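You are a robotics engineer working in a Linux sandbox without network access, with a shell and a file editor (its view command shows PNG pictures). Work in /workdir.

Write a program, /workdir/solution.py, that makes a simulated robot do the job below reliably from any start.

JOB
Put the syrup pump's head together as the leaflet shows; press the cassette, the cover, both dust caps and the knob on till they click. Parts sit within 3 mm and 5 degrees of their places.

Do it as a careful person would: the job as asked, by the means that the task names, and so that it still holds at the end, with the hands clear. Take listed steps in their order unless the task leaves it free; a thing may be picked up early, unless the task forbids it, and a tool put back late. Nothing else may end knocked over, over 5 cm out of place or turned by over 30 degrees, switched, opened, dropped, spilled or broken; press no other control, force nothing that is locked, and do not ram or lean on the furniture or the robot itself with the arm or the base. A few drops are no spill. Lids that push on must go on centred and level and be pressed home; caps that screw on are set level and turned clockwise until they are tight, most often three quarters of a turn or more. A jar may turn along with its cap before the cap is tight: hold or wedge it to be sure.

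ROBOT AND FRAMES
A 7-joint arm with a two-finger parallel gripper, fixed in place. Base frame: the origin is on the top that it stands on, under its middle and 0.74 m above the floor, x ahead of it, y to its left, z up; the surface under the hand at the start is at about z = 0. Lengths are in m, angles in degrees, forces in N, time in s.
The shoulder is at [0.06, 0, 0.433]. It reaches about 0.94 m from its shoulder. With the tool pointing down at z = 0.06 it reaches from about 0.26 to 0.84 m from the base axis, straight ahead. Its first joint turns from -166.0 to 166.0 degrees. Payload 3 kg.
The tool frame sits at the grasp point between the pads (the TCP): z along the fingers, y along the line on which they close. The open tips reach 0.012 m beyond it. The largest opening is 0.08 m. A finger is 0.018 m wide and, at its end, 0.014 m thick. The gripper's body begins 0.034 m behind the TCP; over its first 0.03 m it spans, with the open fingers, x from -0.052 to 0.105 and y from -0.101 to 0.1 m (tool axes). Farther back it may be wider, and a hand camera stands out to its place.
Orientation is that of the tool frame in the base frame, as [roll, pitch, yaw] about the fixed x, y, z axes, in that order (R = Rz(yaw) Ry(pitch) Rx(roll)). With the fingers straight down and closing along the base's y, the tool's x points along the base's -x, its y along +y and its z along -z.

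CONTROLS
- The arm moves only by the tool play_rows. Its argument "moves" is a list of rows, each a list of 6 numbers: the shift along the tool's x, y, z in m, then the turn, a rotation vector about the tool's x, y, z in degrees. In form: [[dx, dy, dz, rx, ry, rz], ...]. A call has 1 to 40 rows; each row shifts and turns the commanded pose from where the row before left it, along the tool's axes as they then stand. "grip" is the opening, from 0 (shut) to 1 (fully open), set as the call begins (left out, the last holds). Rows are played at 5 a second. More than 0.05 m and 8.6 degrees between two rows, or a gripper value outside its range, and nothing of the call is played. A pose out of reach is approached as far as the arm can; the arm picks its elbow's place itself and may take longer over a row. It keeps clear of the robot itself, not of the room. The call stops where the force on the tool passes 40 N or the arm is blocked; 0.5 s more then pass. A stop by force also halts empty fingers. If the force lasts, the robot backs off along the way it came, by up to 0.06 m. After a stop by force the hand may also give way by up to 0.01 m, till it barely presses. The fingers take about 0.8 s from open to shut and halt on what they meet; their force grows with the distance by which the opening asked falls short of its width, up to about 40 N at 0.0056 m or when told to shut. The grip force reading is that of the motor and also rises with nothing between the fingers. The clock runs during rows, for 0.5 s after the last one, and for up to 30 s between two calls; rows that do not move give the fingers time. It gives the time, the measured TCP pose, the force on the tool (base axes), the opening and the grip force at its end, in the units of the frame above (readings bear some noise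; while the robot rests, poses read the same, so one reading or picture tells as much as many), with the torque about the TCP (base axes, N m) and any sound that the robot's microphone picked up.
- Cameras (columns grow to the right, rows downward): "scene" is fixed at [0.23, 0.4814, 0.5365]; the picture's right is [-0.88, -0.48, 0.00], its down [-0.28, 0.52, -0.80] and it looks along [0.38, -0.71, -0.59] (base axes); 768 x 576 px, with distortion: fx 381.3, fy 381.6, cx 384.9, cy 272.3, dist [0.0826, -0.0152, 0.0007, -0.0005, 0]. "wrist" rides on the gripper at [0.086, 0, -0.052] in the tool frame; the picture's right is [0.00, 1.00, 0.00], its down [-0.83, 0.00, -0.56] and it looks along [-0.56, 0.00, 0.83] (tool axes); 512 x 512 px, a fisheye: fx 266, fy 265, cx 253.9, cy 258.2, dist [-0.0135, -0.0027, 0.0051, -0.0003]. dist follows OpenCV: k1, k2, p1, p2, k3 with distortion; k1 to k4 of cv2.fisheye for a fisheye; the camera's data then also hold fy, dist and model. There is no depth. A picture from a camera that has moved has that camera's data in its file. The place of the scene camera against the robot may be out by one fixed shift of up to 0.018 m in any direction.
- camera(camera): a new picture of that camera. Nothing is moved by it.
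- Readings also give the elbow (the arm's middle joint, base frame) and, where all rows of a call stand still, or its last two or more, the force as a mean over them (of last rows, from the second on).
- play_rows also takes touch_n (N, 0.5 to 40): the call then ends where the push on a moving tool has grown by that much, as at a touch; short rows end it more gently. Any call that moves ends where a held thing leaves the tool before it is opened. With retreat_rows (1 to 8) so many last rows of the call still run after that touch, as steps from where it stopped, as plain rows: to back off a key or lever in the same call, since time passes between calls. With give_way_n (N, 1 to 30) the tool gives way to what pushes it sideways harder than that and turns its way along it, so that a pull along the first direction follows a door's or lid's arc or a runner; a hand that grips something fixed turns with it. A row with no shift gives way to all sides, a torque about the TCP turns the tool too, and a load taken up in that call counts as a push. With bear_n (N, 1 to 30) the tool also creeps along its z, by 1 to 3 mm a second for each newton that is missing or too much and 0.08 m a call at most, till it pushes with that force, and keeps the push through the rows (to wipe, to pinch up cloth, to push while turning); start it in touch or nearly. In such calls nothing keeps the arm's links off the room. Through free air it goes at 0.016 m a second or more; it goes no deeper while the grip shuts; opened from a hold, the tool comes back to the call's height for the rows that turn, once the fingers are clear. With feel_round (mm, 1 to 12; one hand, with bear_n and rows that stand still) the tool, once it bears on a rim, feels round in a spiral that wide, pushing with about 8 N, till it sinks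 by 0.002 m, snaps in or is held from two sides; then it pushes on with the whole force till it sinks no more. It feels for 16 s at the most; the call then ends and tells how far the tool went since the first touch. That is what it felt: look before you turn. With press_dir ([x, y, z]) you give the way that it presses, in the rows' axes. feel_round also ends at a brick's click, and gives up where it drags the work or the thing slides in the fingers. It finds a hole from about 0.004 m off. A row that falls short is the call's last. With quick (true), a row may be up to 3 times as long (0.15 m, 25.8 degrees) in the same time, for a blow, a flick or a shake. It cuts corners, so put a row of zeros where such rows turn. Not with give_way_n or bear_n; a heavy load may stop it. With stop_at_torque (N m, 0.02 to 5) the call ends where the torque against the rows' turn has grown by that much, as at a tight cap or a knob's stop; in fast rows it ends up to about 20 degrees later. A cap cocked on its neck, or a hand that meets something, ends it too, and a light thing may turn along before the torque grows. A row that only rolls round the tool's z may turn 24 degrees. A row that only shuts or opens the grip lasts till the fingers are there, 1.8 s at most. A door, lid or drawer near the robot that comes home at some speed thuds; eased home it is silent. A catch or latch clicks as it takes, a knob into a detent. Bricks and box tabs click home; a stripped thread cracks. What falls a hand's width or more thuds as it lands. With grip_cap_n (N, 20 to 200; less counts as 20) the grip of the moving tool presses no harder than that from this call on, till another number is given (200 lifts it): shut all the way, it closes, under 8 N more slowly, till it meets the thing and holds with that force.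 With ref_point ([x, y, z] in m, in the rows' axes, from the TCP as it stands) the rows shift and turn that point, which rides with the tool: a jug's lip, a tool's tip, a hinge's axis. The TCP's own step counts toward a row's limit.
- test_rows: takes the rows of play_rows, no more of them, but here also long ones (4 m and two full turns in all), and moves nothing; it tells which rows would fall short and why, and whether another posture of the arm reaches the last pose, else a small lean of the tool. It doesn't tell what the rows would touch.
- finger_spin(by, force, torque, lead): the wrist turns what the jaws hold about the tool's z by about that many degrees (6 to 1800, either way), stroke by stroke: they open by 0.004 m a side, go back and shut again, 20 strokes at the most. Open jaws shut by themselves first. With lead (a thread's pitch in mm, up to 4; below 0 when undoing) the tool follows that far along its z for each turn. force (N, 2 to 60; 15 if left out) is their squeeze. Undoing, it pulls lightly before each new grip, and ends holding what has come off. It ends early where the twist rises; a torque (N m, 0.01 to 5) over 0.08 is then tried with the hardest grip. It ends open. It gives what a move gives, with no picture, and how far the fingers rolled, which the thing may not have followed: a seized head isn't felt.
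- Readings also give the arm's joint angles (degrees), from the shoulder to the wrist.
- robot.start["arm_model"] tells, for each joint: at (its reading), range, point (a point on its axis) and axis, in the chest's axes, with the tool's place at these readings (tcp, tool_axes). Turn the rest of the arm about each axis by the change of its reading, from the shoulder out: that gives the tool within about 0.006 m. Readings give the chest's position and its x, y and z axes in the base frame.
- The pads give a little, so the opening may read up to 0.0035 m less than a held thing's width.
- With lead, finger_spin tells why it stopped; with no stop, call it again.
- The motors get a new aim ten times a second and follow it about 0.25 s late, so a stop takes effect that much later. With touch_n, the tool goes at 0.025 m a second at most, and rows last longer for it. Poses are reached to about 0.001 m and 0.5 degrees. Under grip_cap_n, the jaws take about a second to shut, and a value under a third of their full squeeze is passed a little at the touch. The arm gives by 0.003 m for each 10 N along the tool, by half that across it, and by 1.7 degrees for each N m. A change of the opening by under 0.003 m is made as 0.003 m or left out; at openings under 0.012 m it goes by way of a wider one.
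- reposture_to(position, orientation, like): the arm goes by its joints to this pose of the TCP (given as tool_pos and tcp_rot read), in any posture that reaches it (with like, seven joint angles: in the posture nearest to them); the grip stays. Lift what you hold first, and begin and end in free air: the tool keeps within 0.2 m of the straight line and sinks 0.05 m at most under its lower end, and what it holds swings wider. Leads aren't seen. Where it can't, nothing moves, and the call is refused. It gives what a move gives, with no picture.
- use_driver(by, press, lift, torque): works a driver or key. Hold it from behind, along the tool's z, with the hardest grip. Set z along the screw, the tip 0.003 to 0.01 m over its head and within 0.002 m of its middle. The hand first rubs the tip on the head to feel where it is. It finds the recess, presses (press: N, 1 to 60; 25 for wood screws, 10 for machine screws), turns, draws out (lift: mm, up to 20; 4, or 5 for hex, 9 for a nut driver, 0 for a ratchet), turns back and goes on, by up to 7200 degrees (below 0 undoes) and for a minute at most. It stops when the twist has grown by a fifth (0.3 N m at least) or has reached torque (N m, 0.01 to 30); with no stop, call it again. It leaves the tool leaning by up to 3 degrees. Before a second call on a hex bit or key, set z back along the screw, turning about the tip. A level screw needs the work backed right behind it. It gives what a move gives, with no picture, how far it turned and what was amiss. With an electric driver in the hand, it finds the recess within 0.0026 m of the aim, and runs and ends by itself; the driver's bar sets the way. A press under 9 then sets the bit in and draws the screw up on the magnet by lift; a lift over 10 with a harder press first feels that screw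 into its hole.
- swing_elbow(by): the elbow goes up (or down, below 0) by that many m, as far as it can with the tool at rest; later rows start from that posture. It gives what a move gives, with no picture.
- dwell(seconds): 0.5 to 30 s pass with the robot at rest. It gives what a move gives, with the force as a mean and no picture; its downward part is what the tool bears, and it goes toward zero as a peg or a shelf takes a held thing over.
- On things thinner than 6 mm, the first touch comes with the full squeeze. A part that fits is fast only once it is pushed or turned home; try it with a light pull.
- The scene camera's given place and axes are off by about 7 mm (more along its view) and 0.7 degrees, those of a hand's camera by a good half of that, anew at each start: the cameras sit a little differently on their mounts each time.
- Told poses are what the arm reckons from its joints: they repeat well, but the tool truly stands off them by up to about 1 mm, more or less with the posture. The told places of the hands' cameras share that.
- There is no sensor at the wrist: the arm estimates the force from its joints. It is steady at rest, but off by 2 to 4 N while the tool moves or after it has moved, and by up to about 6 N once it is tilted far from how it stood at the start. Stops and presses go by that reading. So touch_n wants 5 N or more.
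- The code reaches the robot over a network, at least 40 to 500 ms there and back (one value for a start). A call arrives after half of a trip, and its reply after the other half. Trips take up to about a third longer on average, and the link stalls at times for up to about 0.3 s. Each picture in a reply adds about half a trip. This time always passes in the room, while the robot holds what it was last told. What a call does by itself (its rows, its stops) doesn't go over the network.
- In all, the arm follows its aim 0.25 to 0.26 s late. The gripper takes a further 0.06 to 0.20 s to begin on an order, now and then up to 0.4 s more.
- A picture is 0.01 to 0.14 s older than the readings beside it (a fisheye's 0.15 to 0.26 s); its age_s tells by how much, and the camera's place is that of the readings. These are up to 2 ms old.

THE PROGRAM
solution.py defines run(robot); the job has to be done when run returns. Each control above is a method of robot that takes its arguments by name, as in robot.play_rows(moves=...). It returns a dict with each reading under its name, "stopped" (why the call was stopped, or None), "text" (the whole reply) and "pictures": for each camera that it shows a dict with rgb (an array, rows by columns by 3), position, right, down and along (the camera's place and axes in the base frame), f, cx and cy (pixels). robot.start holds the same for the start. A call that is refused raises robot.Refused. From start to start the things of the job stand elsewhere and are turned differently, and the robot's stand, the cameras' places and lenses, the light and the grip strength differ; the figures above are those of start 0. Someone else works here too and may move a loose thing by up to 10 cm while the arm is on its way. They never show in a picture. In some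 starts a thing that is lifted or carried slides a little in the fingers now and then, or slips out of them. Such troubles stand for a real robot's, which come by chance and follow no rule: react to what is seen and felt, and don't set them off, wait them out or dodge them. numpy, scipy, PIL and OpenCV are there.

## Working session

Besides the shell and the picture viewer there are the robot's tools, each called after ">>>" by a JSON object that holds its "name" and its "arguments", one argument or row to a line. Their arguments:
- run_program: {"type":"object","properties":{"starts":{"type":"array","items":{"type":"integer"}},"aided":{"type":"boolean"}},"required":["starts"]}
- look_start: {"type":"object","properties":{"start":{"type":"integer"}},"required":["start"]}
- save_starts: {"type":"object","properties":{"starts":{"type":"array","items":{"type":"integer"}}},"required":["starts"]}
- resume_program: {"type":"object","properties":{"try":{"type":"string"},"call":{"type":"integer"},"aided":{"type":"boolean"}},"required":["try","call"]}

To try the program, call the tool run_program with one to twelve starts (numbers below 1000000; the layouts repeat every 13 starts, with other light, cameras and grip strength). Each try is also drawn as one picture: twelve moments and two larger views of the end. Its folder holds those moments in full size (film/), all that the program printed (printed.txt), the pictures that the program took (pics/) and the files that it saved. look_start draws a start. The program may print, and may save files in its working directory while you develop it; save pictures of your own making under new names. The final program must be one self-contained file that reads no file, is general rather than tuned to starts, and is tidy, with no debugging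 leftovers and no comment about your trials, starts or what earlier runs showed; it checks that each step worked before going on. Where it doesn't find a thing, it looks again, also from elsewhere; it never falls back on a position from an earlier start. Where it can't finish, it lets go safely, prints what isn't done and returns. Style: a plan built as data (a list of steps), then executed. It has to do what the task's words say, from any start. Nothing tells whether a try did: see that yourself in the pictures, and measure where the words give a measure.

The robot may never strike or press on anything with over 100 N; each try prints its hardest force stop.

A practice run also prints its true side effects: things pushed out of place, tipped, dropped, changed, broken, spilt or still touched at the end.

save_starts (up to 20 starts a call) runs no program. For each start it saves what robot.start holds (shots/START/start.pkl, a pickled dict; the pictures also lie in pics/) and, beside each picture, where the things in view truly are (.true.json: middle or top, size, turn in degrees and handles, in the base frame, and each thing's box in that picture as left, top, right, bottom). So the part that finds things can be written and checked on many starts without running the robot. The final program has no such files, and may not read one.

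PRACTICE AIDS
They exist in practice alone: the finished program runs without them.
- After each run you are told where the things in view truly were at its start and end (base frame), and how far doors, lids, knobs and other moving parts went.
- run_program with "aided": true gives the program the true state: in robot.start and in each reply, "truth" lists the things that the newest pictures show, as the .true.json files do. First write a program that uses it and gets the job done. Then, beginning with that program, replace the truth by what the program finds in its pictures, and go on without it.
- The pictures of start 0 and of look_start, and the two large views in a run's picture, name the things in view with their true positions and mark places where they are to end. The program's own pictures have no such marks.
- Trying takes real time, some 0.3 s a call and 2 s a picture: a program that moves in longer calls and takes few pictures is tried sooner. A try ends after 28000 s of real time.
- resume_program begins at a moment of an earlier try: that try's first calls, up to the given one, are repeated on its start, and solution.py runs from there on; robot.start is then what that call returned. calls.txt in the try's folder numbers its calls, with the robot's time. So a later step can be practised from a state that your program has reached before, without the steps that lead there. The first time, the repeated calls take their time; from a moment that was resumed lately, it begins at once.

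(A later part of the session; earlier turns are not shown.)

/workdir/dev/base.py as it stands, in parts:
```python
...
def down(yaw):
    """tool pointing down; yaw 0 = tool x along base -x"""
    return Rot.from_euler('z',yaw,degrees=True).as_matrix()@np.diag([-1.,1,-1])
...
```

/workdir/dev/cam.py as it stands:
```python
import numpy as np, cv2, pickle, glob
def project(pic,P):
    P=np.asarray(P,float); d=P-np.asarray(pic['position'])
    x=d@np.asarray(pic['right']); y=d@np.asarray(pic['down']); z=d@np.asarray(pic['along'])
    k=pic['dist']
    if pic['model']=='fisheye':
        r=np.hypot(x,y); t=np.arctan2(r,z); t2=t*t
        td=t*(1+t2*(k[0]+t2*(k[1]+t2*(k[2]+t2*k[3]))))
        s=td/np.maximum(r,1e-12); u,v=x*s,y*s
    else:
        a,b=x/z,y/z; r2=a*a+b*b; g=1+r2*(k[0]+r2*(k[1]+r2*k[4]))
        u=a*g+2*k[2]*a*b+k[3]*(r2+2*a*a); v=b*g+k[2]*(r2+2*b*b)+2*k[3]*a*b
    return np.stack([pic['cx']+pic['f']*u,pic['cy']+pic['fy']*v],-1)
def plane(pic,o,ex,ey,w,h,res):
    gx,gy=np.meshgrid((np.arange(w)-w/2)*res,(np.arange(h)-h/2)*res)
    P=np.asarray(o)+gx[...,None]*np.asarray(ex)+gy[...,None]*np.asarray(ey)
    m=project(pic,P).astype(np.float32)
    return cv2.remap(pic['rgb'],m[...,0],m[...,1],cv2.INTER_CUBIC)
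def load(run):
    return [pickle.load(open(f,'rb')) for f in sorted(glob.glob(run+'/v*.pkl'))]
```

```bash
cd /workdir/runs/004_start5; head -36 printed.txt; grep -E "^go" printed.txt | awk 'NR%3==0' | cut -c1-170 | head -24; grep -A1 -E "^go" printed.txt | sed -n 1,9p | cut -c1-100; grep -E "^opening|^gripper_force|^repost|^refused" printed.txt;  grep -E "^0\.[12]" printed.txt | sed -e 's/would fall short/X/; s/the arm would meet/meet/; s/no clear posture reaches the last pose from here/NOPOST/; s/it does with the tool turned by//; s/degrees about the base axes//'| cut -c1-170
```

```text
repost [ 0.499 -0.112  0.3  ] 0 like [-14.  -4.  -0. 145.   0.  39. -14.] 0.0 got [-12.6, -4.1, -1.7, 145.2, -0.1, 39.0, -14.3] [-0.3  0.3 -0.1] None 1.3
zero [0.4986, -0.1114, 0.3001] [-180.0, 0.0, -180.0] [0.5, -1.1, 0.3] 2.9
zero [0.4986, -0.1114, 0.3001] [-180.0, 0.0, -180.0] [0.6, -1.1, 0.4] 3.9
zero [0.4986, -0.1114, 0.3001] [-180.0, 0.0, -180.0] [0.6, -1.0, 0.3] 5.0
x+.2 [0.4986, -0.1114, 0.3001] [-180.0, 0.0, -180.0] [0.5, -1.0, 0.3] 6.0
x+.2 [0.4986, -0.1114, 0.3001] [-180.0, 0.0, -180.0] [0.6, -1.0, 0.5] 7.0
x+.2 [0.4986, -0.1114, 0.3001] [-180.0, 0.0, -180.0] [0.6, -1.0, 0.4] 8.1
x+.2 [0.4986, -0.1114, 0.3001] [-180.0, 0.0, -180.0] [0.6, -1.0, 0.3] 9.1
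x+.2 [0.4986, -0.1114, 0.3001] [-180.0, 0.0, -180.0] [0.6, -1.1, 0.4] 10.2
x+.2 [0.4977, -0.1118, 0.3] [-180.0, 0.0, -180.0] [0.4, -1.7, 0.4] 11.2
x+.2 [0.4977, -0.1117, 0.2999] [-180.0, 0.0, -180.0] [0.5, -1.8, 0.6] 12.2
x+.2 [0.4978, -0.1117, 0.2999] [-180.0, 0.0, -180.0] [0.5, -1.7, 0.5] 13.3
x-.2 [0.4978, -0.1117, 0.2999] [-180.0, 0.0, -180.0] [0.4, -1.8, 0.4] 14.3
x-.2 [0.4978, -0.1117, 0.2999] [-180.0, 0.0, -180.0] [0.5, -1.7, 0.5] 15.4
x-.2 [0.4978, -0.1117, 0.2999] [-180.0, 0.0, -180.0] [0.5, -1.6, 0.5] 16.5
x-.2 [0.4978, -0.1117, 0.2999] [-180.0, 0.0, -180.0] [0.6, -1.7, 0.7] 17.5
x-.2 [0.4987, -0.1123, 0.3001] [-180.0, -0.1, -180.0] [0.6, -1.8, 0.1] 18.5
x-.2 [0.4987, -0.1123, 0.3002] [-180.0, 0.0, -180.0] [0.4, -1.8, 0.1] 19.6
x-.2 [0.4986, -0.1122, 0.3002] [-180.0, 0.0, -180.0] [0.5, -1.7, 0.1] 20.6
x-.2 [0.4987, -0.1123, 0.3002] [-180.0, 0.0, -180.0] [0.4, -1.9, 0.1] 21.7
y+.3 [0.4987, -0.1123, 0.3002] [-180.0, 0.0, -180.0] [0.4, -1.7, 0.0] 22.7
y+.3 [0.4991, -0.1112, 0.3] [-180.0, 0.0, -180.0] [0.0, -1.9, -0.5] 23.7
y+.3 [0.4991, -0.1112, 0.3001] [-180.0, 0.0, -180.0] [-0.1, -1.8, -0.3] 24.8
y+.3 [0.4991, -0.1112, 0.3] [180.0, 0.0, 179.5] [-0.1, -1.7, -0.7] 25.8
y+.3 [0.4995, -0.1104, 0.2998] [180.0, 0.0, 179.5] [0.0, -1.7, -0.5] 26.9
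y+.3 [0.4995, -0.1104, 0.2998] [180.0, 0.0, 179.5] [0.1, -1.7, -0.6] 27.9
z+30 [0.4989, -0.1101, 0.2706] [180.0, 0.0, 179.5] [-0.5, -1.8, 1.6] 29.0
z-30 [0.499, -0.11, 0.3003] [180.0, 0.0, 179.5] [-1.3, -0.9, 0.6] 30.0
z+30 [0.4991, -0.1099, 0.27] [180.0, 0.0, 179.5] [0.0, -1.0, 0.2] 31.1
z-30 [0.4987, -0.1099, 0.2996] [180.0, 0.0, 179.5] [0.6, -0.2, 0.2] 32.1
z+30 [0.4992, -0.11, 0.2703] [180.0, -0.1, 179.5] [-1.8, -0.8, -1.1] 33.1
z-30 [0.4989, -0.11, 0.3002] [180.0, 0.0, 179.5] [-1.1, -2.9, -0.3] 34.2
go [ 0.519 -0.152  0.19 ] err mm [ 0.3  0.  -0.6] deg [-0.1  0.  -0.4] F [0.1, -1.7, 1.2] None J [-9.0, 16.0, -8.5, 140.4, 5.5, 23.9, 68.2] t 37.5
   settle [0.5192, -0.152, 0.1896] [-180.0, 0.1, 89.8] [0.1, -1.8, 0.8] 38.5
go [ 0.519 -0.112  0.14 ] err mm [-0.5  0.   0.2] deg [-0.2  0.  -0.2] F [-0.7, -0.8, 0.9] None J [-6.3, 22.8, -6.0, 141.1, 7.6, 16.3, 71.0] t 40.3
   settle [0.5185, -0.1123, 0.1401] [-180.0, 0.1, 89.8] [-0.7, -1.2, 0.9] 41.3
go [ 0.5473 -0.1403  0.19  ] err mm [ 0.  -0.1 -0.2] deg [0.07 0.07 0.3 ] F [0.4, -1.5, 0.8] None J [-20.0, 18.5, 3.6, 135.8, -2.4, 25.9, 30.3] t 43.9
go [ 0.519 -0.112  0.14 ] err mm [ 0.4  0.2 -0.1] deg [ 0.1 -0.4  0.3] F [-1.9, -1.1, 0.1] None J [-25.6, 23.2, 9.6, 141.0, -12.8, 16.1, -4.8] t 53.1
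go [ 0.519 -0.072  0.19 ] err mm [-0.5 -0.5 -0.1] deg [-0.2 -0.1  0. ] F [0.1, -0.6, 0.2] None J [-46.6, 16.9, 34.1, 143.3, -23.9, 24.2, -81.8] t 63.0
go [ 0.519 -0.112  0.14 ] err mm [-0.1  0.2 -0.5] deg [0.14 0.14 0.  ] F [-0.9, -1.3, -1.0] None J [-52.3, 28.3, 32.3, 138.4, -41.1, 22.6, -119.3] t 72.4
go [ 0.519 -0.037  0.14 ] err mm [-0.3 -0.4  0.3] deg [0.2 0.2 0. ] F [-0.3, -2.6, 0.3] None J [-36.1, 24.8, 25.7, 141.5, -33.5, 19.0, -70.5] t 94.0
go [ 0.4885 -0.077   0.2   ] err mm [0.4 0.3 0.6] deg [ 0.  -0.1  0. ] F [0.3, -1.0, 0.1] None J [-23.3, 8.7, 12.3, 149.8, -4.8, 21.6, -6.8] t 104.6
go [ 0.4291 -0.0777  0.2   ] err mm [-0.6 -0.7  0.4] deg [0.1 0.  0. ] F [-0.7, -0.5, 1.7] None J [-35.9, 1.7, 23.4, 160.4, -2.8, 18.0, -99.9] t 113.9
go [ 0.674 -0.045  0.07 ] err mm [-1.   0.3 -1.8] deg [ 0.1 -0.8 -0. ] F [-0.8, -0.5, 0.1] None J [-18.9, 48.5, 13.6, 107.2, -22.9, 26.1, -79.2] t 122.3
go [ 0.6744 -0.1151  0.2   ] err mm [-0.6  0.2 -0.5] deg [0. 0. 0.] F [-0.4, -0.9, 0.9] None J [-46.9, 39.6, 38.6, 108.7, -34.8, 44.2, -168.5] t 132.7
go [ 0.699 -0.117  0.05 ] err mm [-1.   0.5  0.2] deg [-0.1  0.1 -0.3] F [0.4, -2.1, 0.3] None J [-36.4, 59.5, 27.4, 95.0, -42.2, 36.4, -165.2] t 140.3
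go [ 0.769 -0.117  0.05 ] err mm [-0.5  0.4 -1.4] deg [ 0.4 -0.1 -0.2] F [0.4, -1.0, -0.4] None J [-20.4, 65.4, 14.1, 75.5, -18.9, 41.3, -89.8] t 150.4
go [ 0.7688 -0.1173  0.2   ] err mm [-0.1  0.7 -0.5] deg [ 0.  -0.1  0. ] F [-0.9, -2.0, -0.5] None J [-7.7, 46.1, -2.1, 84.3, 2.0, 49.8, -10.6] t 161.4
go [ 0.294 -0.051  0.11 ] err mm [ 0.3 -0.7  0.7] deg [0.2 0.  0.2] F [2.5, -1.0, 1.3] None J [70.6, 33.0, -52.7, 166.3, 105.7, 26.9, -174.8] t 174.6
go [ 0.499 -0.112  0.2  ] err mm [ 0.6 -0.6  0.6] deg [ 0.   0.2 -0.5] F [-1.4, -0.8, 1.4] None J [67.4, 49.8, -75.8, 140.1, 69.7, 52.1, -59.8] t 184.2
go [ 0.294 -0.161  0.12 ] err mm [-0.4  0.3  0.6] deg [-0.1  0.  -0.1] F [-0.8, -2.7, 1.5] None J [59.7, 47.8, -64.4, 162.8, 99.0, 42.5, -7.0] t 194.6
go [ 0.499 -0.112  0.2  ] err mm [-0.3  0.2 -0.7] deg [-0.2  0.3  0.1] F [-0.9, -1.9, 0.4] None J [63.5, 39.3, -71.1, 141.3, 61.1, 43.0, -56.0] t 203.8
go [ 0.519 -0.152  0.19 ] err mm [ 0.3  0.  -0.6] deg [-0.1  0.  -0.4] F [0.1, -1.7, 1.2] None J [-9
   settle [0.5192, -0.152, 0.1896] [-180.0, 0.1, 89.8] [0.1, -1.8, 0.8] 38.5
go [ 0.519 -0.112  0.14 ] err mm [-0.5  0.   0.2] deg [-0.2  0.  -0.2] F [-0.7, -0.8, 0.9] None J [-
   settle [0.5185, -0.1123, 0.1401] [-180.0, 0.1, 89.8] [-0.7, -1.2, 0.9] 41.3
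go [ 0.5473 -0.1403  0.19  ] err mm [ 0.  -0.1 -0.2] deg [0.07 0.07 0.3 ] F [0.4, -1.5, 0.8] None J 
   settle [0.5473, -0.1404, 0.1896] [179.9, -0.1, 135.1] [0.5, -1.4, 0.9] 44.9
go [ 0.519 -0.112  0.14 ] err mm [-0.2 -0.4  0.1] deg [ 0.07 -0.07  0.1 ] F [0.0, -1.9, 1.3] None J 
   settle [0.519, -0.1124, 0.1404] [179.9, -0.1, 135.1] [0.0, -2.0, 1.0] 47.7
go [ 0.559 -0.112  0.19 ] err mm [-0.2  0.7  0.5] deg [-0.1  0.2  0.1] F [0.2, -1.7, 0.8] None J [-2
repost [ 0.499 -0.112  0.3  ] 0 like [-14.  -4.  -0. 145.   0.  39. -14.] 0.0 got [-12.6, -4.1, -1.7, 145.2, -0.1, 39.0, -14.3] [-0.3  0.3 -0.1] None 1.3
opening: 0.048
gripper_force: 0.0
opening: 0.024
gripper_force: 0.0
opening: 0.0
gripper_force: 28.2
opening: 0.08
gripper_force: 0.0
repost [0.4  0.03 0.2 ] 180 like [   5.   -3.   -0.  167.    0.   16. -175.] 0.0 got [13.7, -2.9, -9.1, 166.6, -1.5, 16.5, -174.1] [-0.3 -0.1  0. ] None 212.8
0.236 180 0 6 every row is in reach
0.236 180 10 6 every row is in reach
0.236 180 20 6 every row is in reach
0.236 180 30 6 every row is in reach
0.236 135 0 6 every row is in reach
0.236 135 10 6 every row is in reach
0.236 135 20 6 every row is in reach
0.236 135 30 6 every row is in reach
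0.236 90 0 8 X: row 7, 8 (row 7: joint 4, 6 at its end (1 is at the shoulder); short by 0.019 m and 0.0 degrees; NOPOST;  [0.0, 15.0, 0.0] )
0.236 90 10 8 X: row 8 (row 8: meet the robot's body; short by 0.011 m and 0.0 degrees; NOPOST;  [-10.0, 11.0, 2.0] )
0.236 90 20 8 every row is in reach
0.236 90 30 8 every row is in reach
0.21 180 0 6 every row is in reach
0.21 180 10 6 every row is in reach
0.21 180 20 6 every row is in reach
0.21 180 30 6 every row is in reach
0.21 135 0 6 X: row 6 (row 6: meet the robot's body; short by 0.025 m and 0.0 degrees; NOPOST;  [-21.0, 21.0, 0.0] )
0.21 135 10 6 X: row 6 (row 6: meet the robot's body; short by 0.018 m and 0.0 degrees; NOPOST;  [-10.0, 11.0, 2.0] )
0.21 135 20 6 every row is in reach
0.21 135 30 6 every row is in reach
0.21 90 0 8 X: row 6, 7, 8 (row 6: joint 4, 6 at its end (1 is at the shoulder); short by 0.028 m and 1.0 degrees; NOPOST)
0.21 90 10 8 X: row 7, 8 (row 7: meet the robot's body; short by 0.023 m and 0.0 degrees; NOPOST;  [0.0, 30.0, 0.0] )
0.21 90 20 8 X: row 8 (row 8: meet the robot's body; short by 0.028 m and 0.0 degrees; NOPOST;  [-10.0, 11.0, 4.0] )
0.21 90 30 8 X: row 8 (row 8: meet the robot's body; short by 0.003 m and 0.0 degrees; NOPOST;  [-9.0, 11.0, 5.0] )
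0.19 180 0 6 X: row 6 (row 6: meet the robot's body; short by 0.02 m and 0.0 degrees; NOPOST;  [0.0, 15.0, 0.0] )
0.19 180 10 6 every row is in reach
0.19 180 20 6 every row is in reach
0.19 180 30 6 every row is in reach
0.19 135 0 6 X: row 5, 6 (row 5: meet the robot's body; short by 0.024 m and 0.0 degrees; NOPOST)
0.19 135 10 6 X: row 5, 6 (row 5: meet the robot's body; short by 0.009 m and 0.0 degrees; NOPOST;  [-21.0, 21.0, 4.0] )
0.19 135 20 6 X: row 6 (row 6: meet the robot's body; short by 0.022 m and 0.0 degrees; NOPOST;  [-10.0, 11.0, 4.0] )
0.19 135 30 6 X: row 6 (row 6: meet the robot's body; short by 0.007 m and 0.0 degrees; NOPOST;  [-13.0, 0.0, 7.0] )
0.19 90 0 8 X: row 5, 6, 7, 8 (row 5: meet the robot's body; short by 0.018 m and 0.0 degrees; NOPOST)
0.19 90 10 8 X: row 6, 7, 8 (row 6: meet the robot's body; short by 0.026 m and 0.0 degrees; NOPOST)
0.19 90 20 8 X: row 6, 7, 8 (row 6: meet the robot's body; short by 0.01 m and 0.0 degrees; NOPOST;  [0.0, 30.0, 0.0] )
0.19 90 30 8 X: row 7, 8 (row 7: meet the robot's body; short by 0.019 m and 0.0 degrees; NOPOST;  [-18.0, 21.0, 11.0] )
```

```bash
cd /workdir
python3 -c "
import sys; sys.path.insert(0,'dev')
from cam import *
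V=load('runs/004_start5')
import os
N=[os.path.basename(f) for f in sorted(glob.glob('runs/004_start5/v*.pkl'))]
print(N)
print([[t['yaw'] for t in v['truth'] if t['name']=='pump rotor'] for v in V])
def mont(ix,fn,c=4):
    ims=[]
    for i in ix:
        im=V[i]['pic']['rgb'].copy(); cv2.putText(im,str(i),(5,20),0,0.7,(255,255,0),2); ims.append(im)
    while len(ims)%c: ims.append(ims[0]*0)
    cv2.imwrite(fn,np.vstack([np.hstack(ims[k:k+c]) for k in range(0,len(ims),c)])[...,::-1])
mont([0,2,4,7,8,14,17,19,20,21,23,26],'m1.png')
mont([28,30,31,33,38,39,40,42,43,44,45,47],'m2.png')
"
```

```text
['v000_top.pkl', 'v001_drive.pkl', 'v002_drive.pkl', 'v003_drive.pkl', 'v004_drive.pkl', 'v005_drive.pkl', 'v006_drive.pkl', 'v007_drive.pkl', 'v008_drive.pkl', 'v009_drive.pkl', 'v010_drive.pkl', 'v011_drive.pkl', 'v012_drive.pkl', 'v013_drive.pkl', 'v014_drive.pkl', 'v015_grip.pkl', 'v016_grip.pkl', 'v017_grip.pkl', 'v018_grip.pkl', 'v019_drive.pkl', 'v020_drive.pkl', 'v021_spindle.pkl', 'v022_spindle.pkl', 'v023_spindle.pkl', 'v024_x.pkl', 'v025_pumpr.pkl', 'v026_pumpr.pkl', 'v027_pumpr.pkl', 'v028_pumpr.pkl', 'v029_x.pkl', 'v030_starp.pkl', 'v031_starp.pkl', 'v032_starp.pkl', 'v033_starp.pkl', 'v034_starp.pkl', 'v035_starp.pkl', 'v036_starp.pkl', 'v037_x.pkl', 'v038_cass.pkl', 'v039_cass.pkl', 'v040_cass.pkl', 'v041_x.pkl', 'v042_cass.pkl', 'v043_cass.pkl', 'v044_cass.pkl', 'v045_cass.pkl', 'v046_x.pkl', 'v047_cover.pkl']
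[[179.0], [179.0], [179.0], [179.0], [179.0], [179.0], [179.0], [179.0], [179.0], [179.0], [179.0], [179.0], [179.0], [179.0], [179.0], [179.0], [179.0], [179.0], [179.0], [179.0], [179.0], [179.0], [179.0], [179.0], [179.0], [179.0], [179.0], [179.0], [179.0], [179.0], [179.0], [179.0], [179.0], [-169.0], [-169.0], [-169.0], [-169.0], [-169.0], [-169.0], [-169.0], [-169.0], [-169.0], [-169.0], [-169.0], [-169.0], [-169.0], [-169.0], [-169.0]]
```

View /workdir/m1.png

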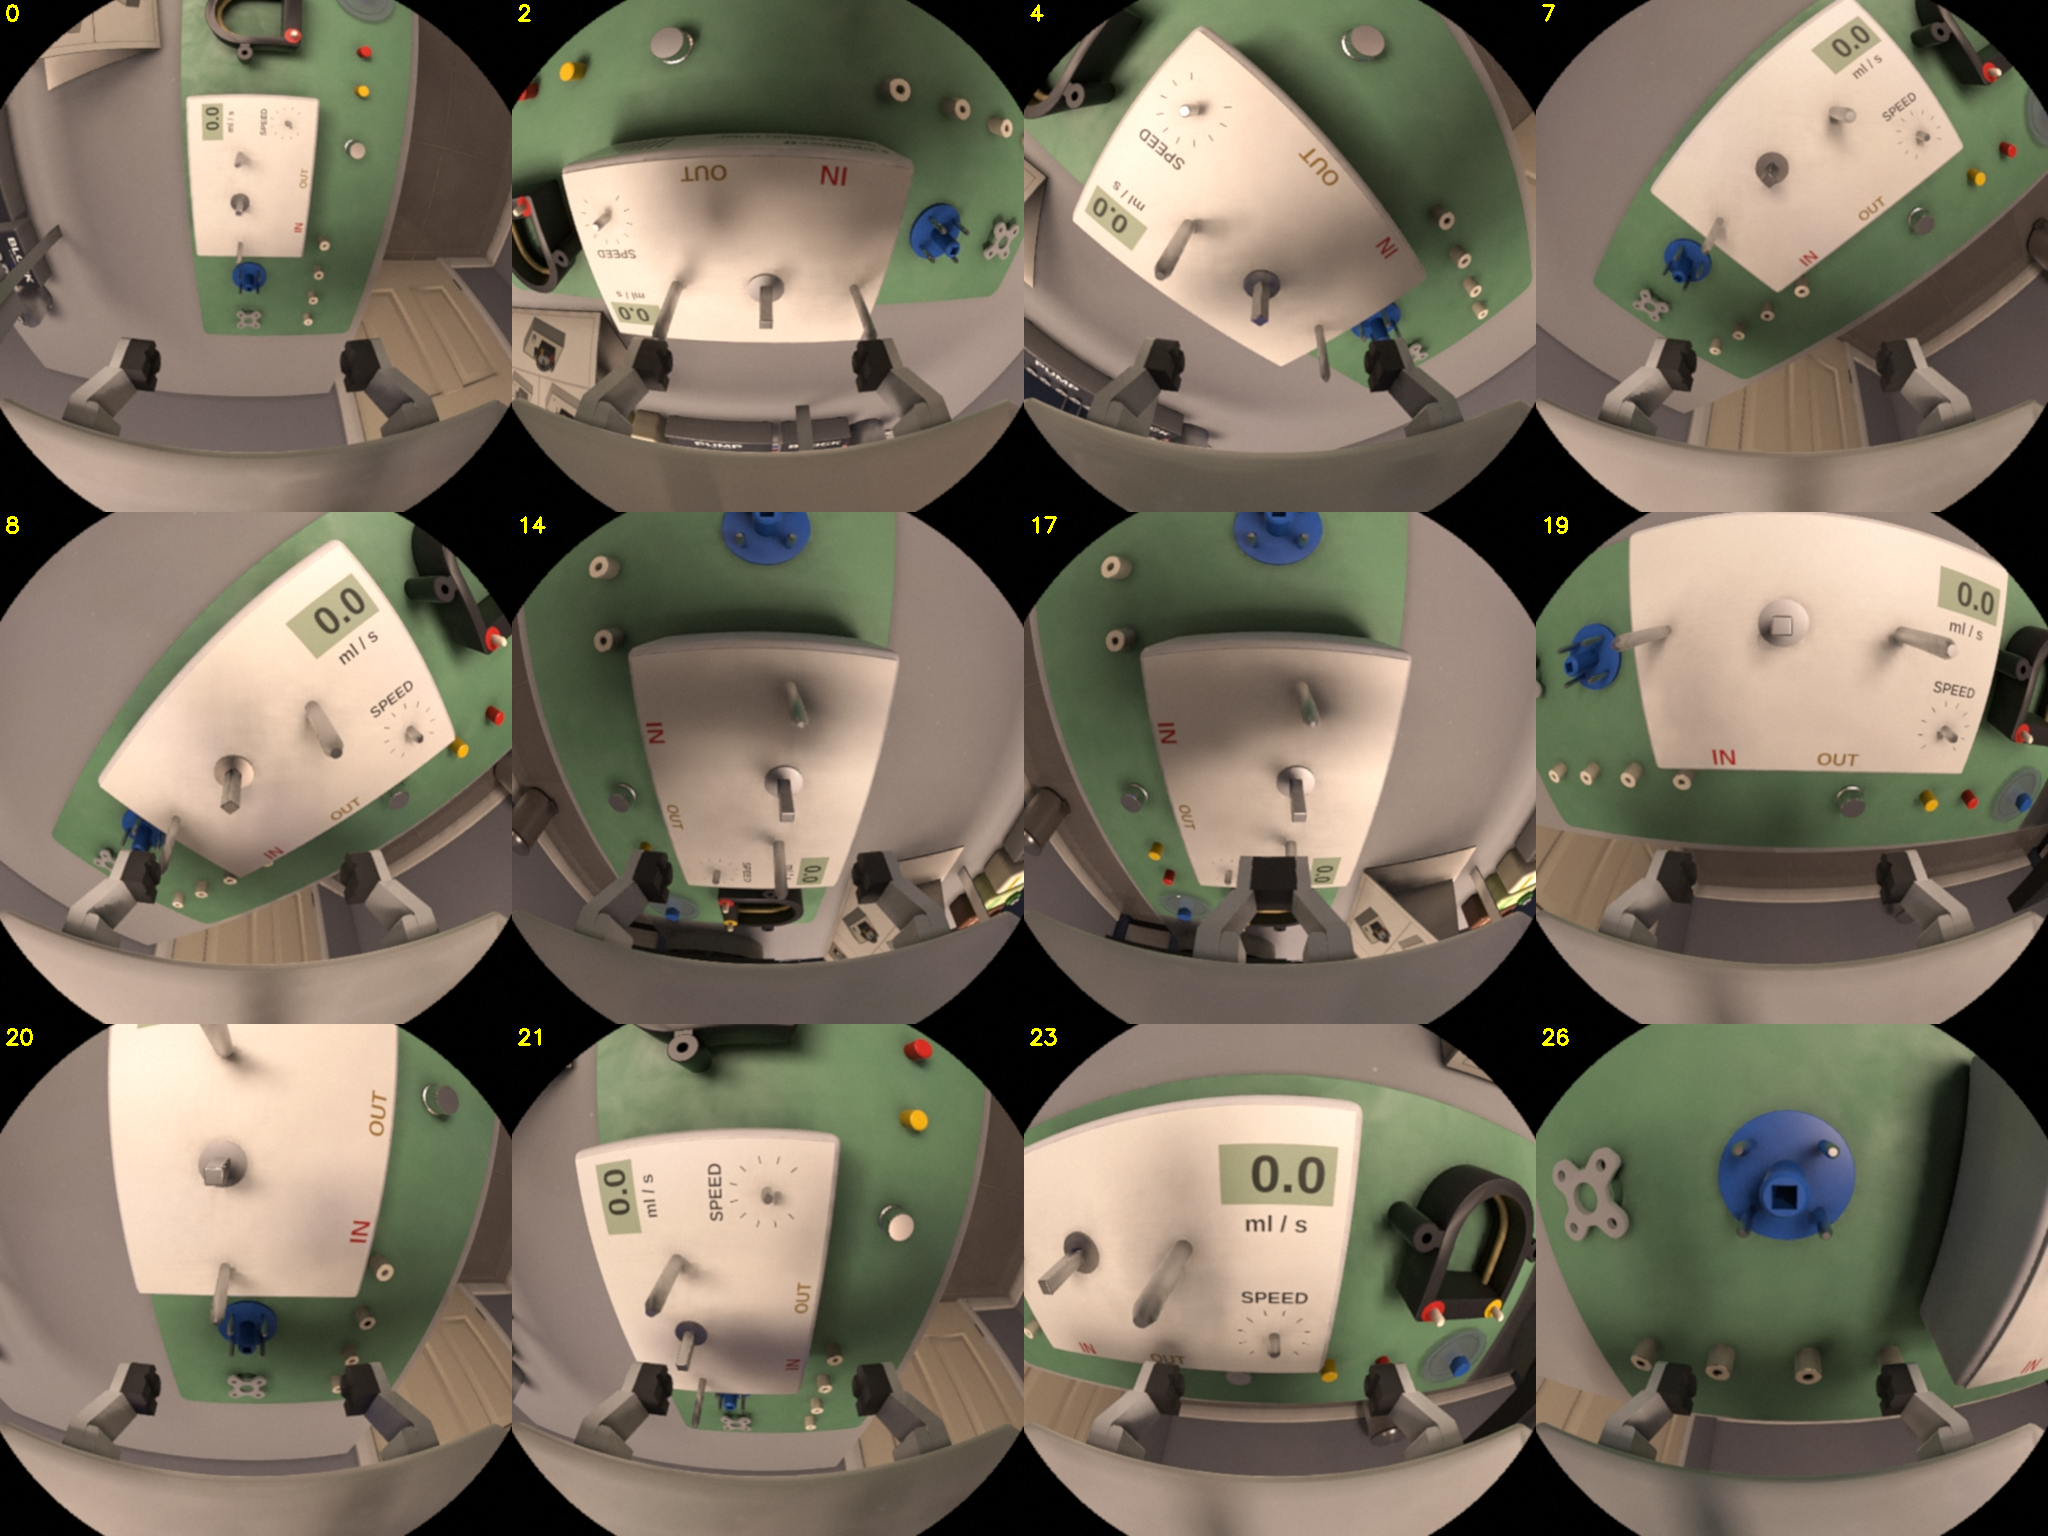

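View /workdir/m2.png

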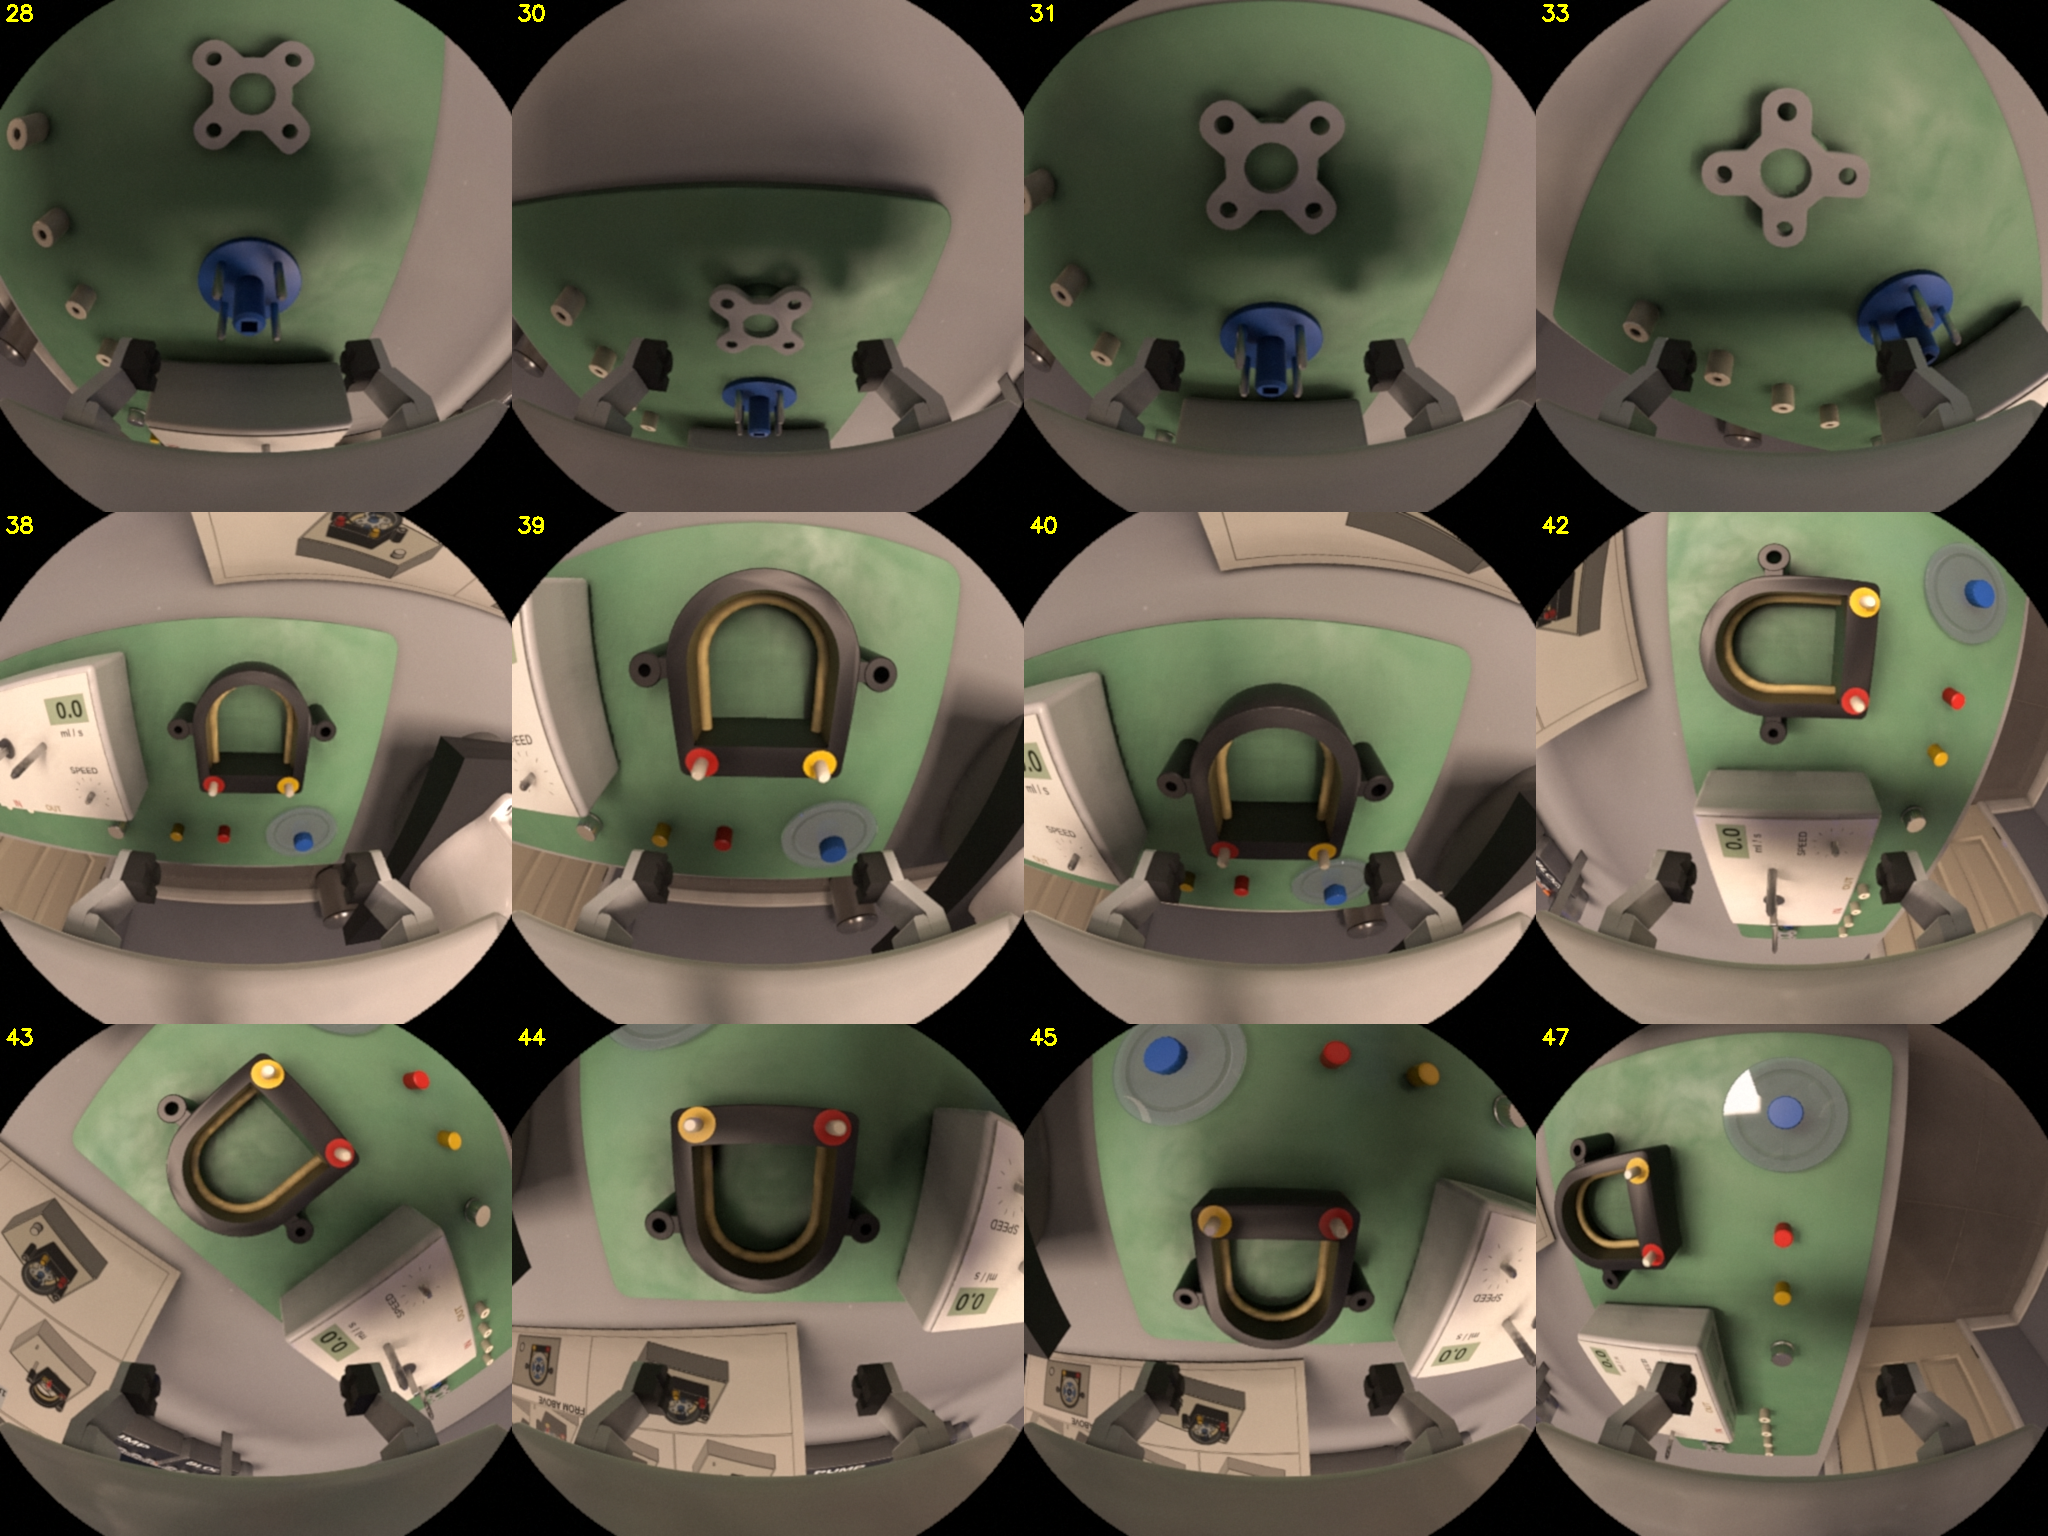

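```bash
cd /workdir; cat >> dev/cam.py <<'E'
from scipy.spatial.transform import Rotation as Rot
def fix(pic,h):
    """h: 3 shift (mm, camera axes), 3 turn (deg)"""
    R=np.stack([pic['right'],pic['down'],pic['along']],1); u,_,vt=np.linalg.svd(R); R=u@vt
    q=dict(pic); q['position']=pic['position']+R@h[:3]/1000
    R=R@Rot.from_rotvec(np.radians(h[3:6])).as_matrix()
    q['right'],q['down'],q['along']=R.T
    return q
def onplane(pic,uv,z):
    uv=np.asarray(uv,float); a=(uv[...,0]-pic['cx'])/pic['f']; b=(uv[...,1]-pic['cy'])/pic['fy']
    td=np.hypot(a,b); t=td.copy(); k=pic['dist']
    for i in range(8): t2=t*t; t=td/(1+t2*(k[0]+t2*(k[1]+t2*(k[2]+t2*k[3]))))
    s=np.sin(t)/np.maximum(td,1e-12)
    d=(a*s)[...,None]*pic['right']+(b*s)[...,None]*pic['down']+np.cos(t)[...,None]*pic['along']
    return pic['position']+d*((z-pic['position'][2])/d[...,2])[...,None]
def grid(im,res,step=0.01):
    im=im.copy(); h,w=im.shape[:2]; n=step/res
    for k in range(-30,31):
        x=int(round(w/2+k*n)); y=int(round(h/2+k*n))
        if 0<=x<w:
            im[::6,x]=(0,255,255); cv2.putText(im,str(int(round(k*step*1000))),(x-10,12),0,0.4,(255,255,0),1)
        if 0<=y<h:
            im[y,::6]=(0,255,255); cv2.putText(im,str(-int(round(k*step*1000))),(2,y+4),0,0.4,(255,255,0),1)
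    return im
E
cat > dev/ba0.py <<'E'
import sys; sys.path.insert(0,'dev')
from cam import *
from scipy.optimize import least_squares
V=load('runs/004_start5'); ix=list(range(0,15))+[19,20,21,22,23]
h=np.zeros(6); z=0.07; D=np.array([0.499,-0.112,0]); a=np.radians(179)
ex=np.array([np.cos(a),np.sin(a),0]); ey=np.array([-np.sin(a),np.cos(a),0])
res=0.0004
def rect(i,h,z,res=res,w=560,hh=400): return plane(fix(V[i]['pic'],h),D+[0,0,z],ex,-ey,w,hh,res)
def g(im):
    x=np.log(im[...,2].astype(np.float32)+10); return x-cv2.GaussianBlur(x,(0,0),6)
ims=[rect(i,h,z) for i in (0,7,22,19,3,4)]
cv2.imwrite('m1.png',np.vstack([np.hstack([grid(i,res,0.02) for i in ims[k:k+3]]) for k in (0,3)])[...,::-1])
E
python3 dev/ba0.py
```

```text
(no output)
```

View /workdir/m1.png

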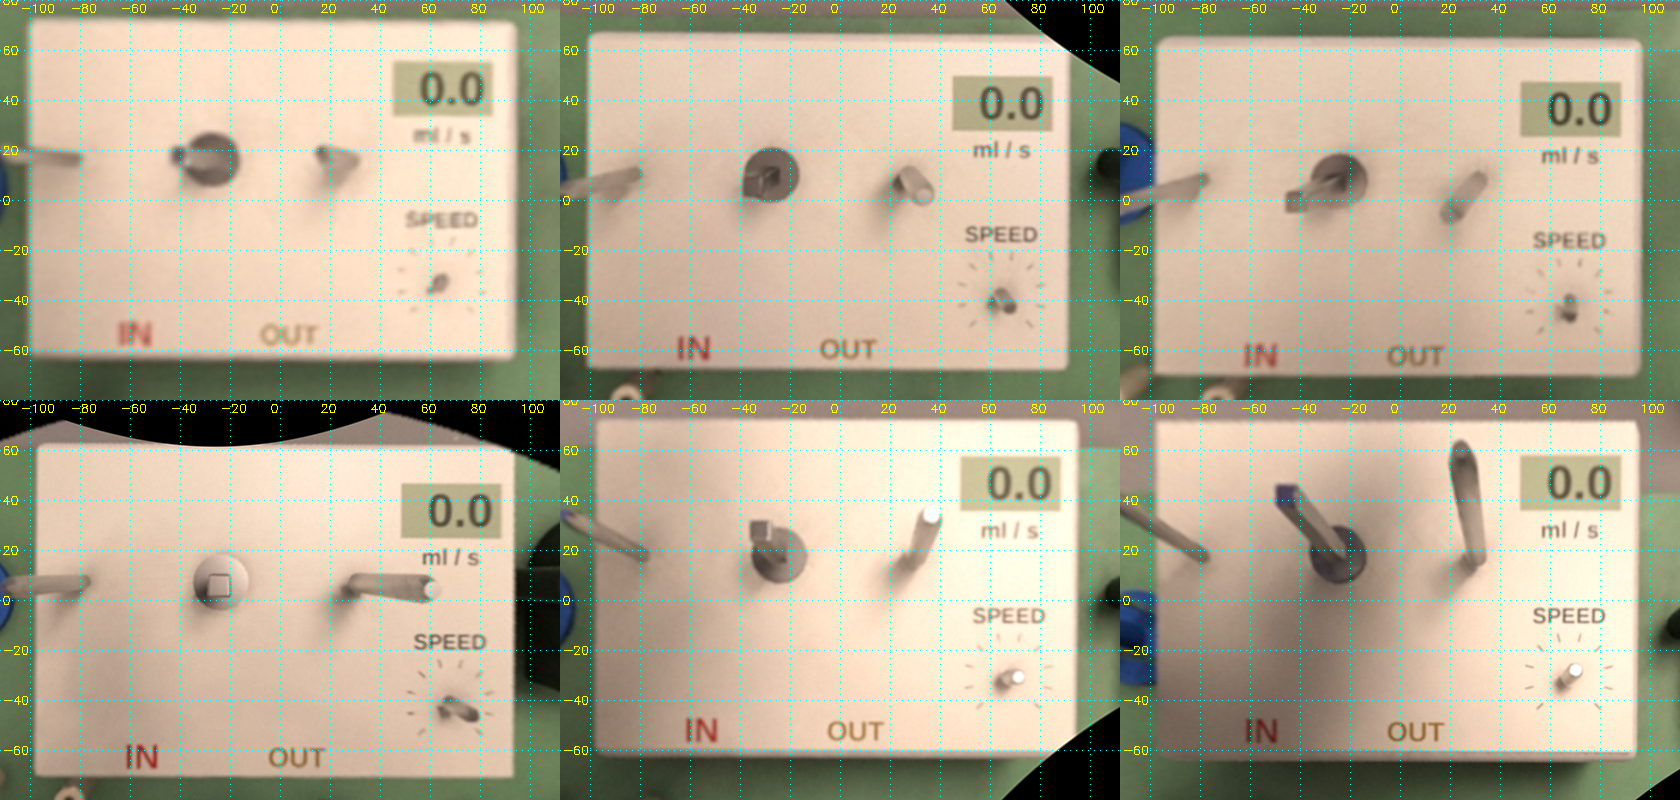

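```bash
cd /workdir; cat > dev/ba0.py <<'E'
import sys; sys.path.insert(0,'dev')
from cam import *
from scipy.optimize import least_squares
np.set_printoptions(precision=3,suppress=True,linewidth=150)
V=load('runs/004_start5'); ix=list(range(0,15))+[19,20,21,22,23]
h=np.zeros(6); z=0.07; D=np.array([0.499,-0.112,0]); a=np.radians(179)
ex=np.array([np.cos(a),np.sin(a),0]); ey=np.array([-np.sin(a),np.cos(a),0])
res=0.00025
def g(im):
    x=np.log(im[...,2].astype(np.float32)+10); return cv2.GaussianBlur(x,(0,0),1.5)-cv2.GaussianBlur(x,(0,0),10)
pat=[((65,39),(23,13)),((65,-14),(17,5)),((-58,-59),(9,7)),((3,-59),(14,6)),((65,20),(13,4))]
pts=np.array([D+[0,0,z]+ex*c[0]/1000+ey*c[1]/1000 for c,_ in pat])
ref=7
px=[project(V[ref]['pic'],p) for p in pts]
for it in range(4):
    obs=[]
    for k,(c,hw) in enumerate(pat):
        pr=fix(V[ref]['pic'],h); o=onplane(pr,px[k],z); pts[k]=o
        w,hh=int(hw[0]*2e-3/res),int(hw[1]*2e-3/res); m=60 if it==0 else 12
        T=g(plane(pr,o,ex,-ey,w+40,hh+40,res))[20:-20,20:-20]
        for i in ix:
            p=fix(V[i]['pic'],h)
            uv=project(p,o+np.array([[sx*hw[0]*ex+sy*hw[1]*ey for sx in(-1,1)] for sy in(-1,1)]).reshape(-1,3)/1000)
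            if (np.hypot(uv[:,0]-256,uv[:,1]-256)>270).any() or uv[:,1].max()>340 or uv.min()<3 or uv.max()>508: continue
            I=g(plane(p,o,ex,-ey,w+2*m+40,hh+2*m+40,res))[20:-20,20:-20]
            S=cv2.matchTemplate(I,T,cv2.TM_CCOEFF_NORMED); y,x=np.unravel_index(S.argmax(),S.shape)
            if S.max()<0.8 or min(x,y)==0 or max(x,y)==2*m: continue
            dx=0.5*(S[y,x-1]-S[y,x+1])/(S[y,x-1]-2*S[y,x]+S[y,x+1]); dy=0.5*(S[y-1,x]-S[y+1,x])/(S[y-1,x]-2*S[y,x]+S[y+1,x])
            obs.append((i,k,project(p,o+ex*(x+dx-m)*res-ey*(y+dy-m)*res)))
    def r(x):
        P={i:fix(V[i]['pic'],x[:6]) for i in ix}
        return np.concatenate([project(P[i],np.r_[x[7+2*k:9+2*k],x[6]]/1000)-uv for i,k,uv in obs])
    s=least_squares(r,np.r_[h,z*1000,pts[:,:2].ravel()*1000],loss='soft_l1',f_scale=0.5)
    h=s.x[:6]; z=s.x[6]/1000
    print(len(obs),h,z,np.std(s.fun), np.sqrt(np.diag(np.linalg.inv(s.jac.T@s.jac)))[:7]*np.std(s.fun))
for i in ix:
    e=[(onplane(fix(V[i]['pic'],h),uv,z)[:2]*1000-s.x[7+2*k:9+2*k]) for j,k,uv in obs if j==i]
    print(i,np.round(np.array(e).ravel(),2), V[i]['reply']['joint angles'])
np.save('dev/h5.npy',np.r_[h,z])
ims=[plane(fix(V[i]['pic'],h),D+[0,0,z],ex,-ey,1100,800,0.0002) for i in (7,22,19,3,4,1,5,9)]
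m=np.median(ims,0).astype(np.uint8)
cv2.imwrite('m1.png',grid(m,0.0002)[...,::-1])
E
python3 dev/ba0.py
```

```text
88 [ 0.857 -4.249 -3.205  0.011  0.514 -0.185] 0.07028762969765592 0.2538215061230922 [0.097 3.36  4.91  0.028 0.033 0.03  5.954]
87 [ 0.842 -4.522 -2.803  0.011  0.516 -0.177] 0.0698074352944593 0.2528946335622163 [0.096 3.357 4.905 0.028 0.033 0.03  5.95 ]
87 [ 0.841 -4.521 -2.805  0.011  0.517 -0.177] 0.06980944843104454 0.252974079813571 [0.097 3.359 4.908 0.028 0.033 0.03  5.953]
87 [ 0.841 -4.522 -2.804  0.011  0.517 -0.177] 0.06980916789549571 0.25297356762165835 [0.097 3.359 4.907 0.028 0.033 0.03  5.953]
0 [-0.11 -0.26 -0.31 -0.45 -0.62 -0.63 -0.51 -0.54 -0.14 -0.31] [-12.6, -4.1, -1.7, 145.2, -0.1, 39.0, -14.3]
1 [-0.32 -0.05 -0.19  0.04 -0.17  0.13 -0.09  0.03 -0.23  0.06] [-9.1, 15.9, -8.4, 140.4, 5.4, 23.9, 68.0]
2 [-0.32 -0.47 -0.16 -0.26  0.08  0.09  0.1  -0.07 -0.25 -0.27] [-6.5, 22.8, -5.9, 141.1, 7.7, 16.3, 70.9]
3 [ 0.15 -0.03  0.17 -0.01 -0.14  0.08  0.05 -0.04  0.14  0.03] [-19.9, 18.5, 3.6, 135.8, -2.4, 25.8, 30.5]
4 [ 0.07 -0.07  0.1   0.12  0.03  0.33  0.09  0.23  0.08  0.04] [-17.2, 22.7, 2.8, 141.1, -3.5, 16.4, 33.7]
5 [ 0.36  0.12  0.28 -0.01 -0.24 -0.24  0.01 -0.21  0.32  0.1 ] [-26.1, 19.3, 12.6, 134.8, -9.5, 26.8, -5.6]
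6 [ 0.16 -0.1   0.1  -0.1  -0.15 -0.22 -0.03 -0.2   0.11 -0.1 ] [-25.6, 23.2, 9.6, 140.9, -12.8, 16.2, -4.8]
7 [ 0.09  0.08  0.02 -0.03 -0.16 -0.35 -0.08 -0.27  0.05  0.03] [-34.2, 18.6, 22.4, 137.7, -15.9, 26.1, -43.2]
8 [0.1  0.12 0.03 0.17 0.09 0.05 0.07 0.13] [-33.6, 24.0, 16.2, 140.3, -22.4, 17.5, -42.5]
9 [-0.24 -0.23 -0.25 -0.2  -0.14 -0.38 -0.12 -0.3  -0.24 -0.23] [-46.6, 16.9, 34.1, 143.4, -23.8, 24.2, -81.6]
10 [-0.17 -0.03 -0.24  0.07  0.18 -0.19  0.09  0.12 -0.16  0.03] [-44.2, 26.0, 25.2, 139.3, -32.7, 19.9, -80.3]
11 [-0.35 -0.03 -0.36  0.19 -0.07  0.12 -0.11  0.19 -0.34  0.03] [-60.8, 16.1, 44.8, 147.6, -29.0, 23.6, -125.1]
12 [-0.49  0.04  0.21  0.08 -0.49  0.17] [-52.3, 28.2, 32.3, 138.5, -41.2, 22.4, -119.2]
13 [-0.5  -0.04 -0.29  0.14 -0.16  0.04 -0.18  0.08] [-73.9, 19.0, 52.7, 147.5, -37.3, 25.5, -168.5]
14 [ 0.19  0.27 -0.12  0.31] [-59.8, 31.0, 39.0, 137.6, -49.5, 25.3, -158.2]
19 [ 0.03 -0.07  0.3  -0.21  0.27 -0.1   0.05 -0.14] [-36.2, 24.9, 25.7, 141.5, -33.6, 19.0, -70.7]
20 [-0.05  0.16 -0.04  0.14] [-21.1, 30.1, 8.3, 126.6, -10.2, 23.7, -4.8]
21 [ 0.03  0.27 -0.04  0.27 -0.21  0.16 -0.02  0.28] [-19.9, 19.7, 7.5, 147.8, -11.2, 12.8, -2.1]
22 [-0.13 -0.01 -0.1  -0.09 -0.43 -0.48 -0.17 -0.36 -0.14 -0.03] [-32.1, 1.8, 19.9, 160.0, -2.2, 18.6, -99.7]
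23 [ 0.03  0.04  0.07 -0.02 -0.48 -0.65  0.02  0.02] [-20.4, 21.6, 2.9, 155.4, -24.7, 3.2, -83.0]
```

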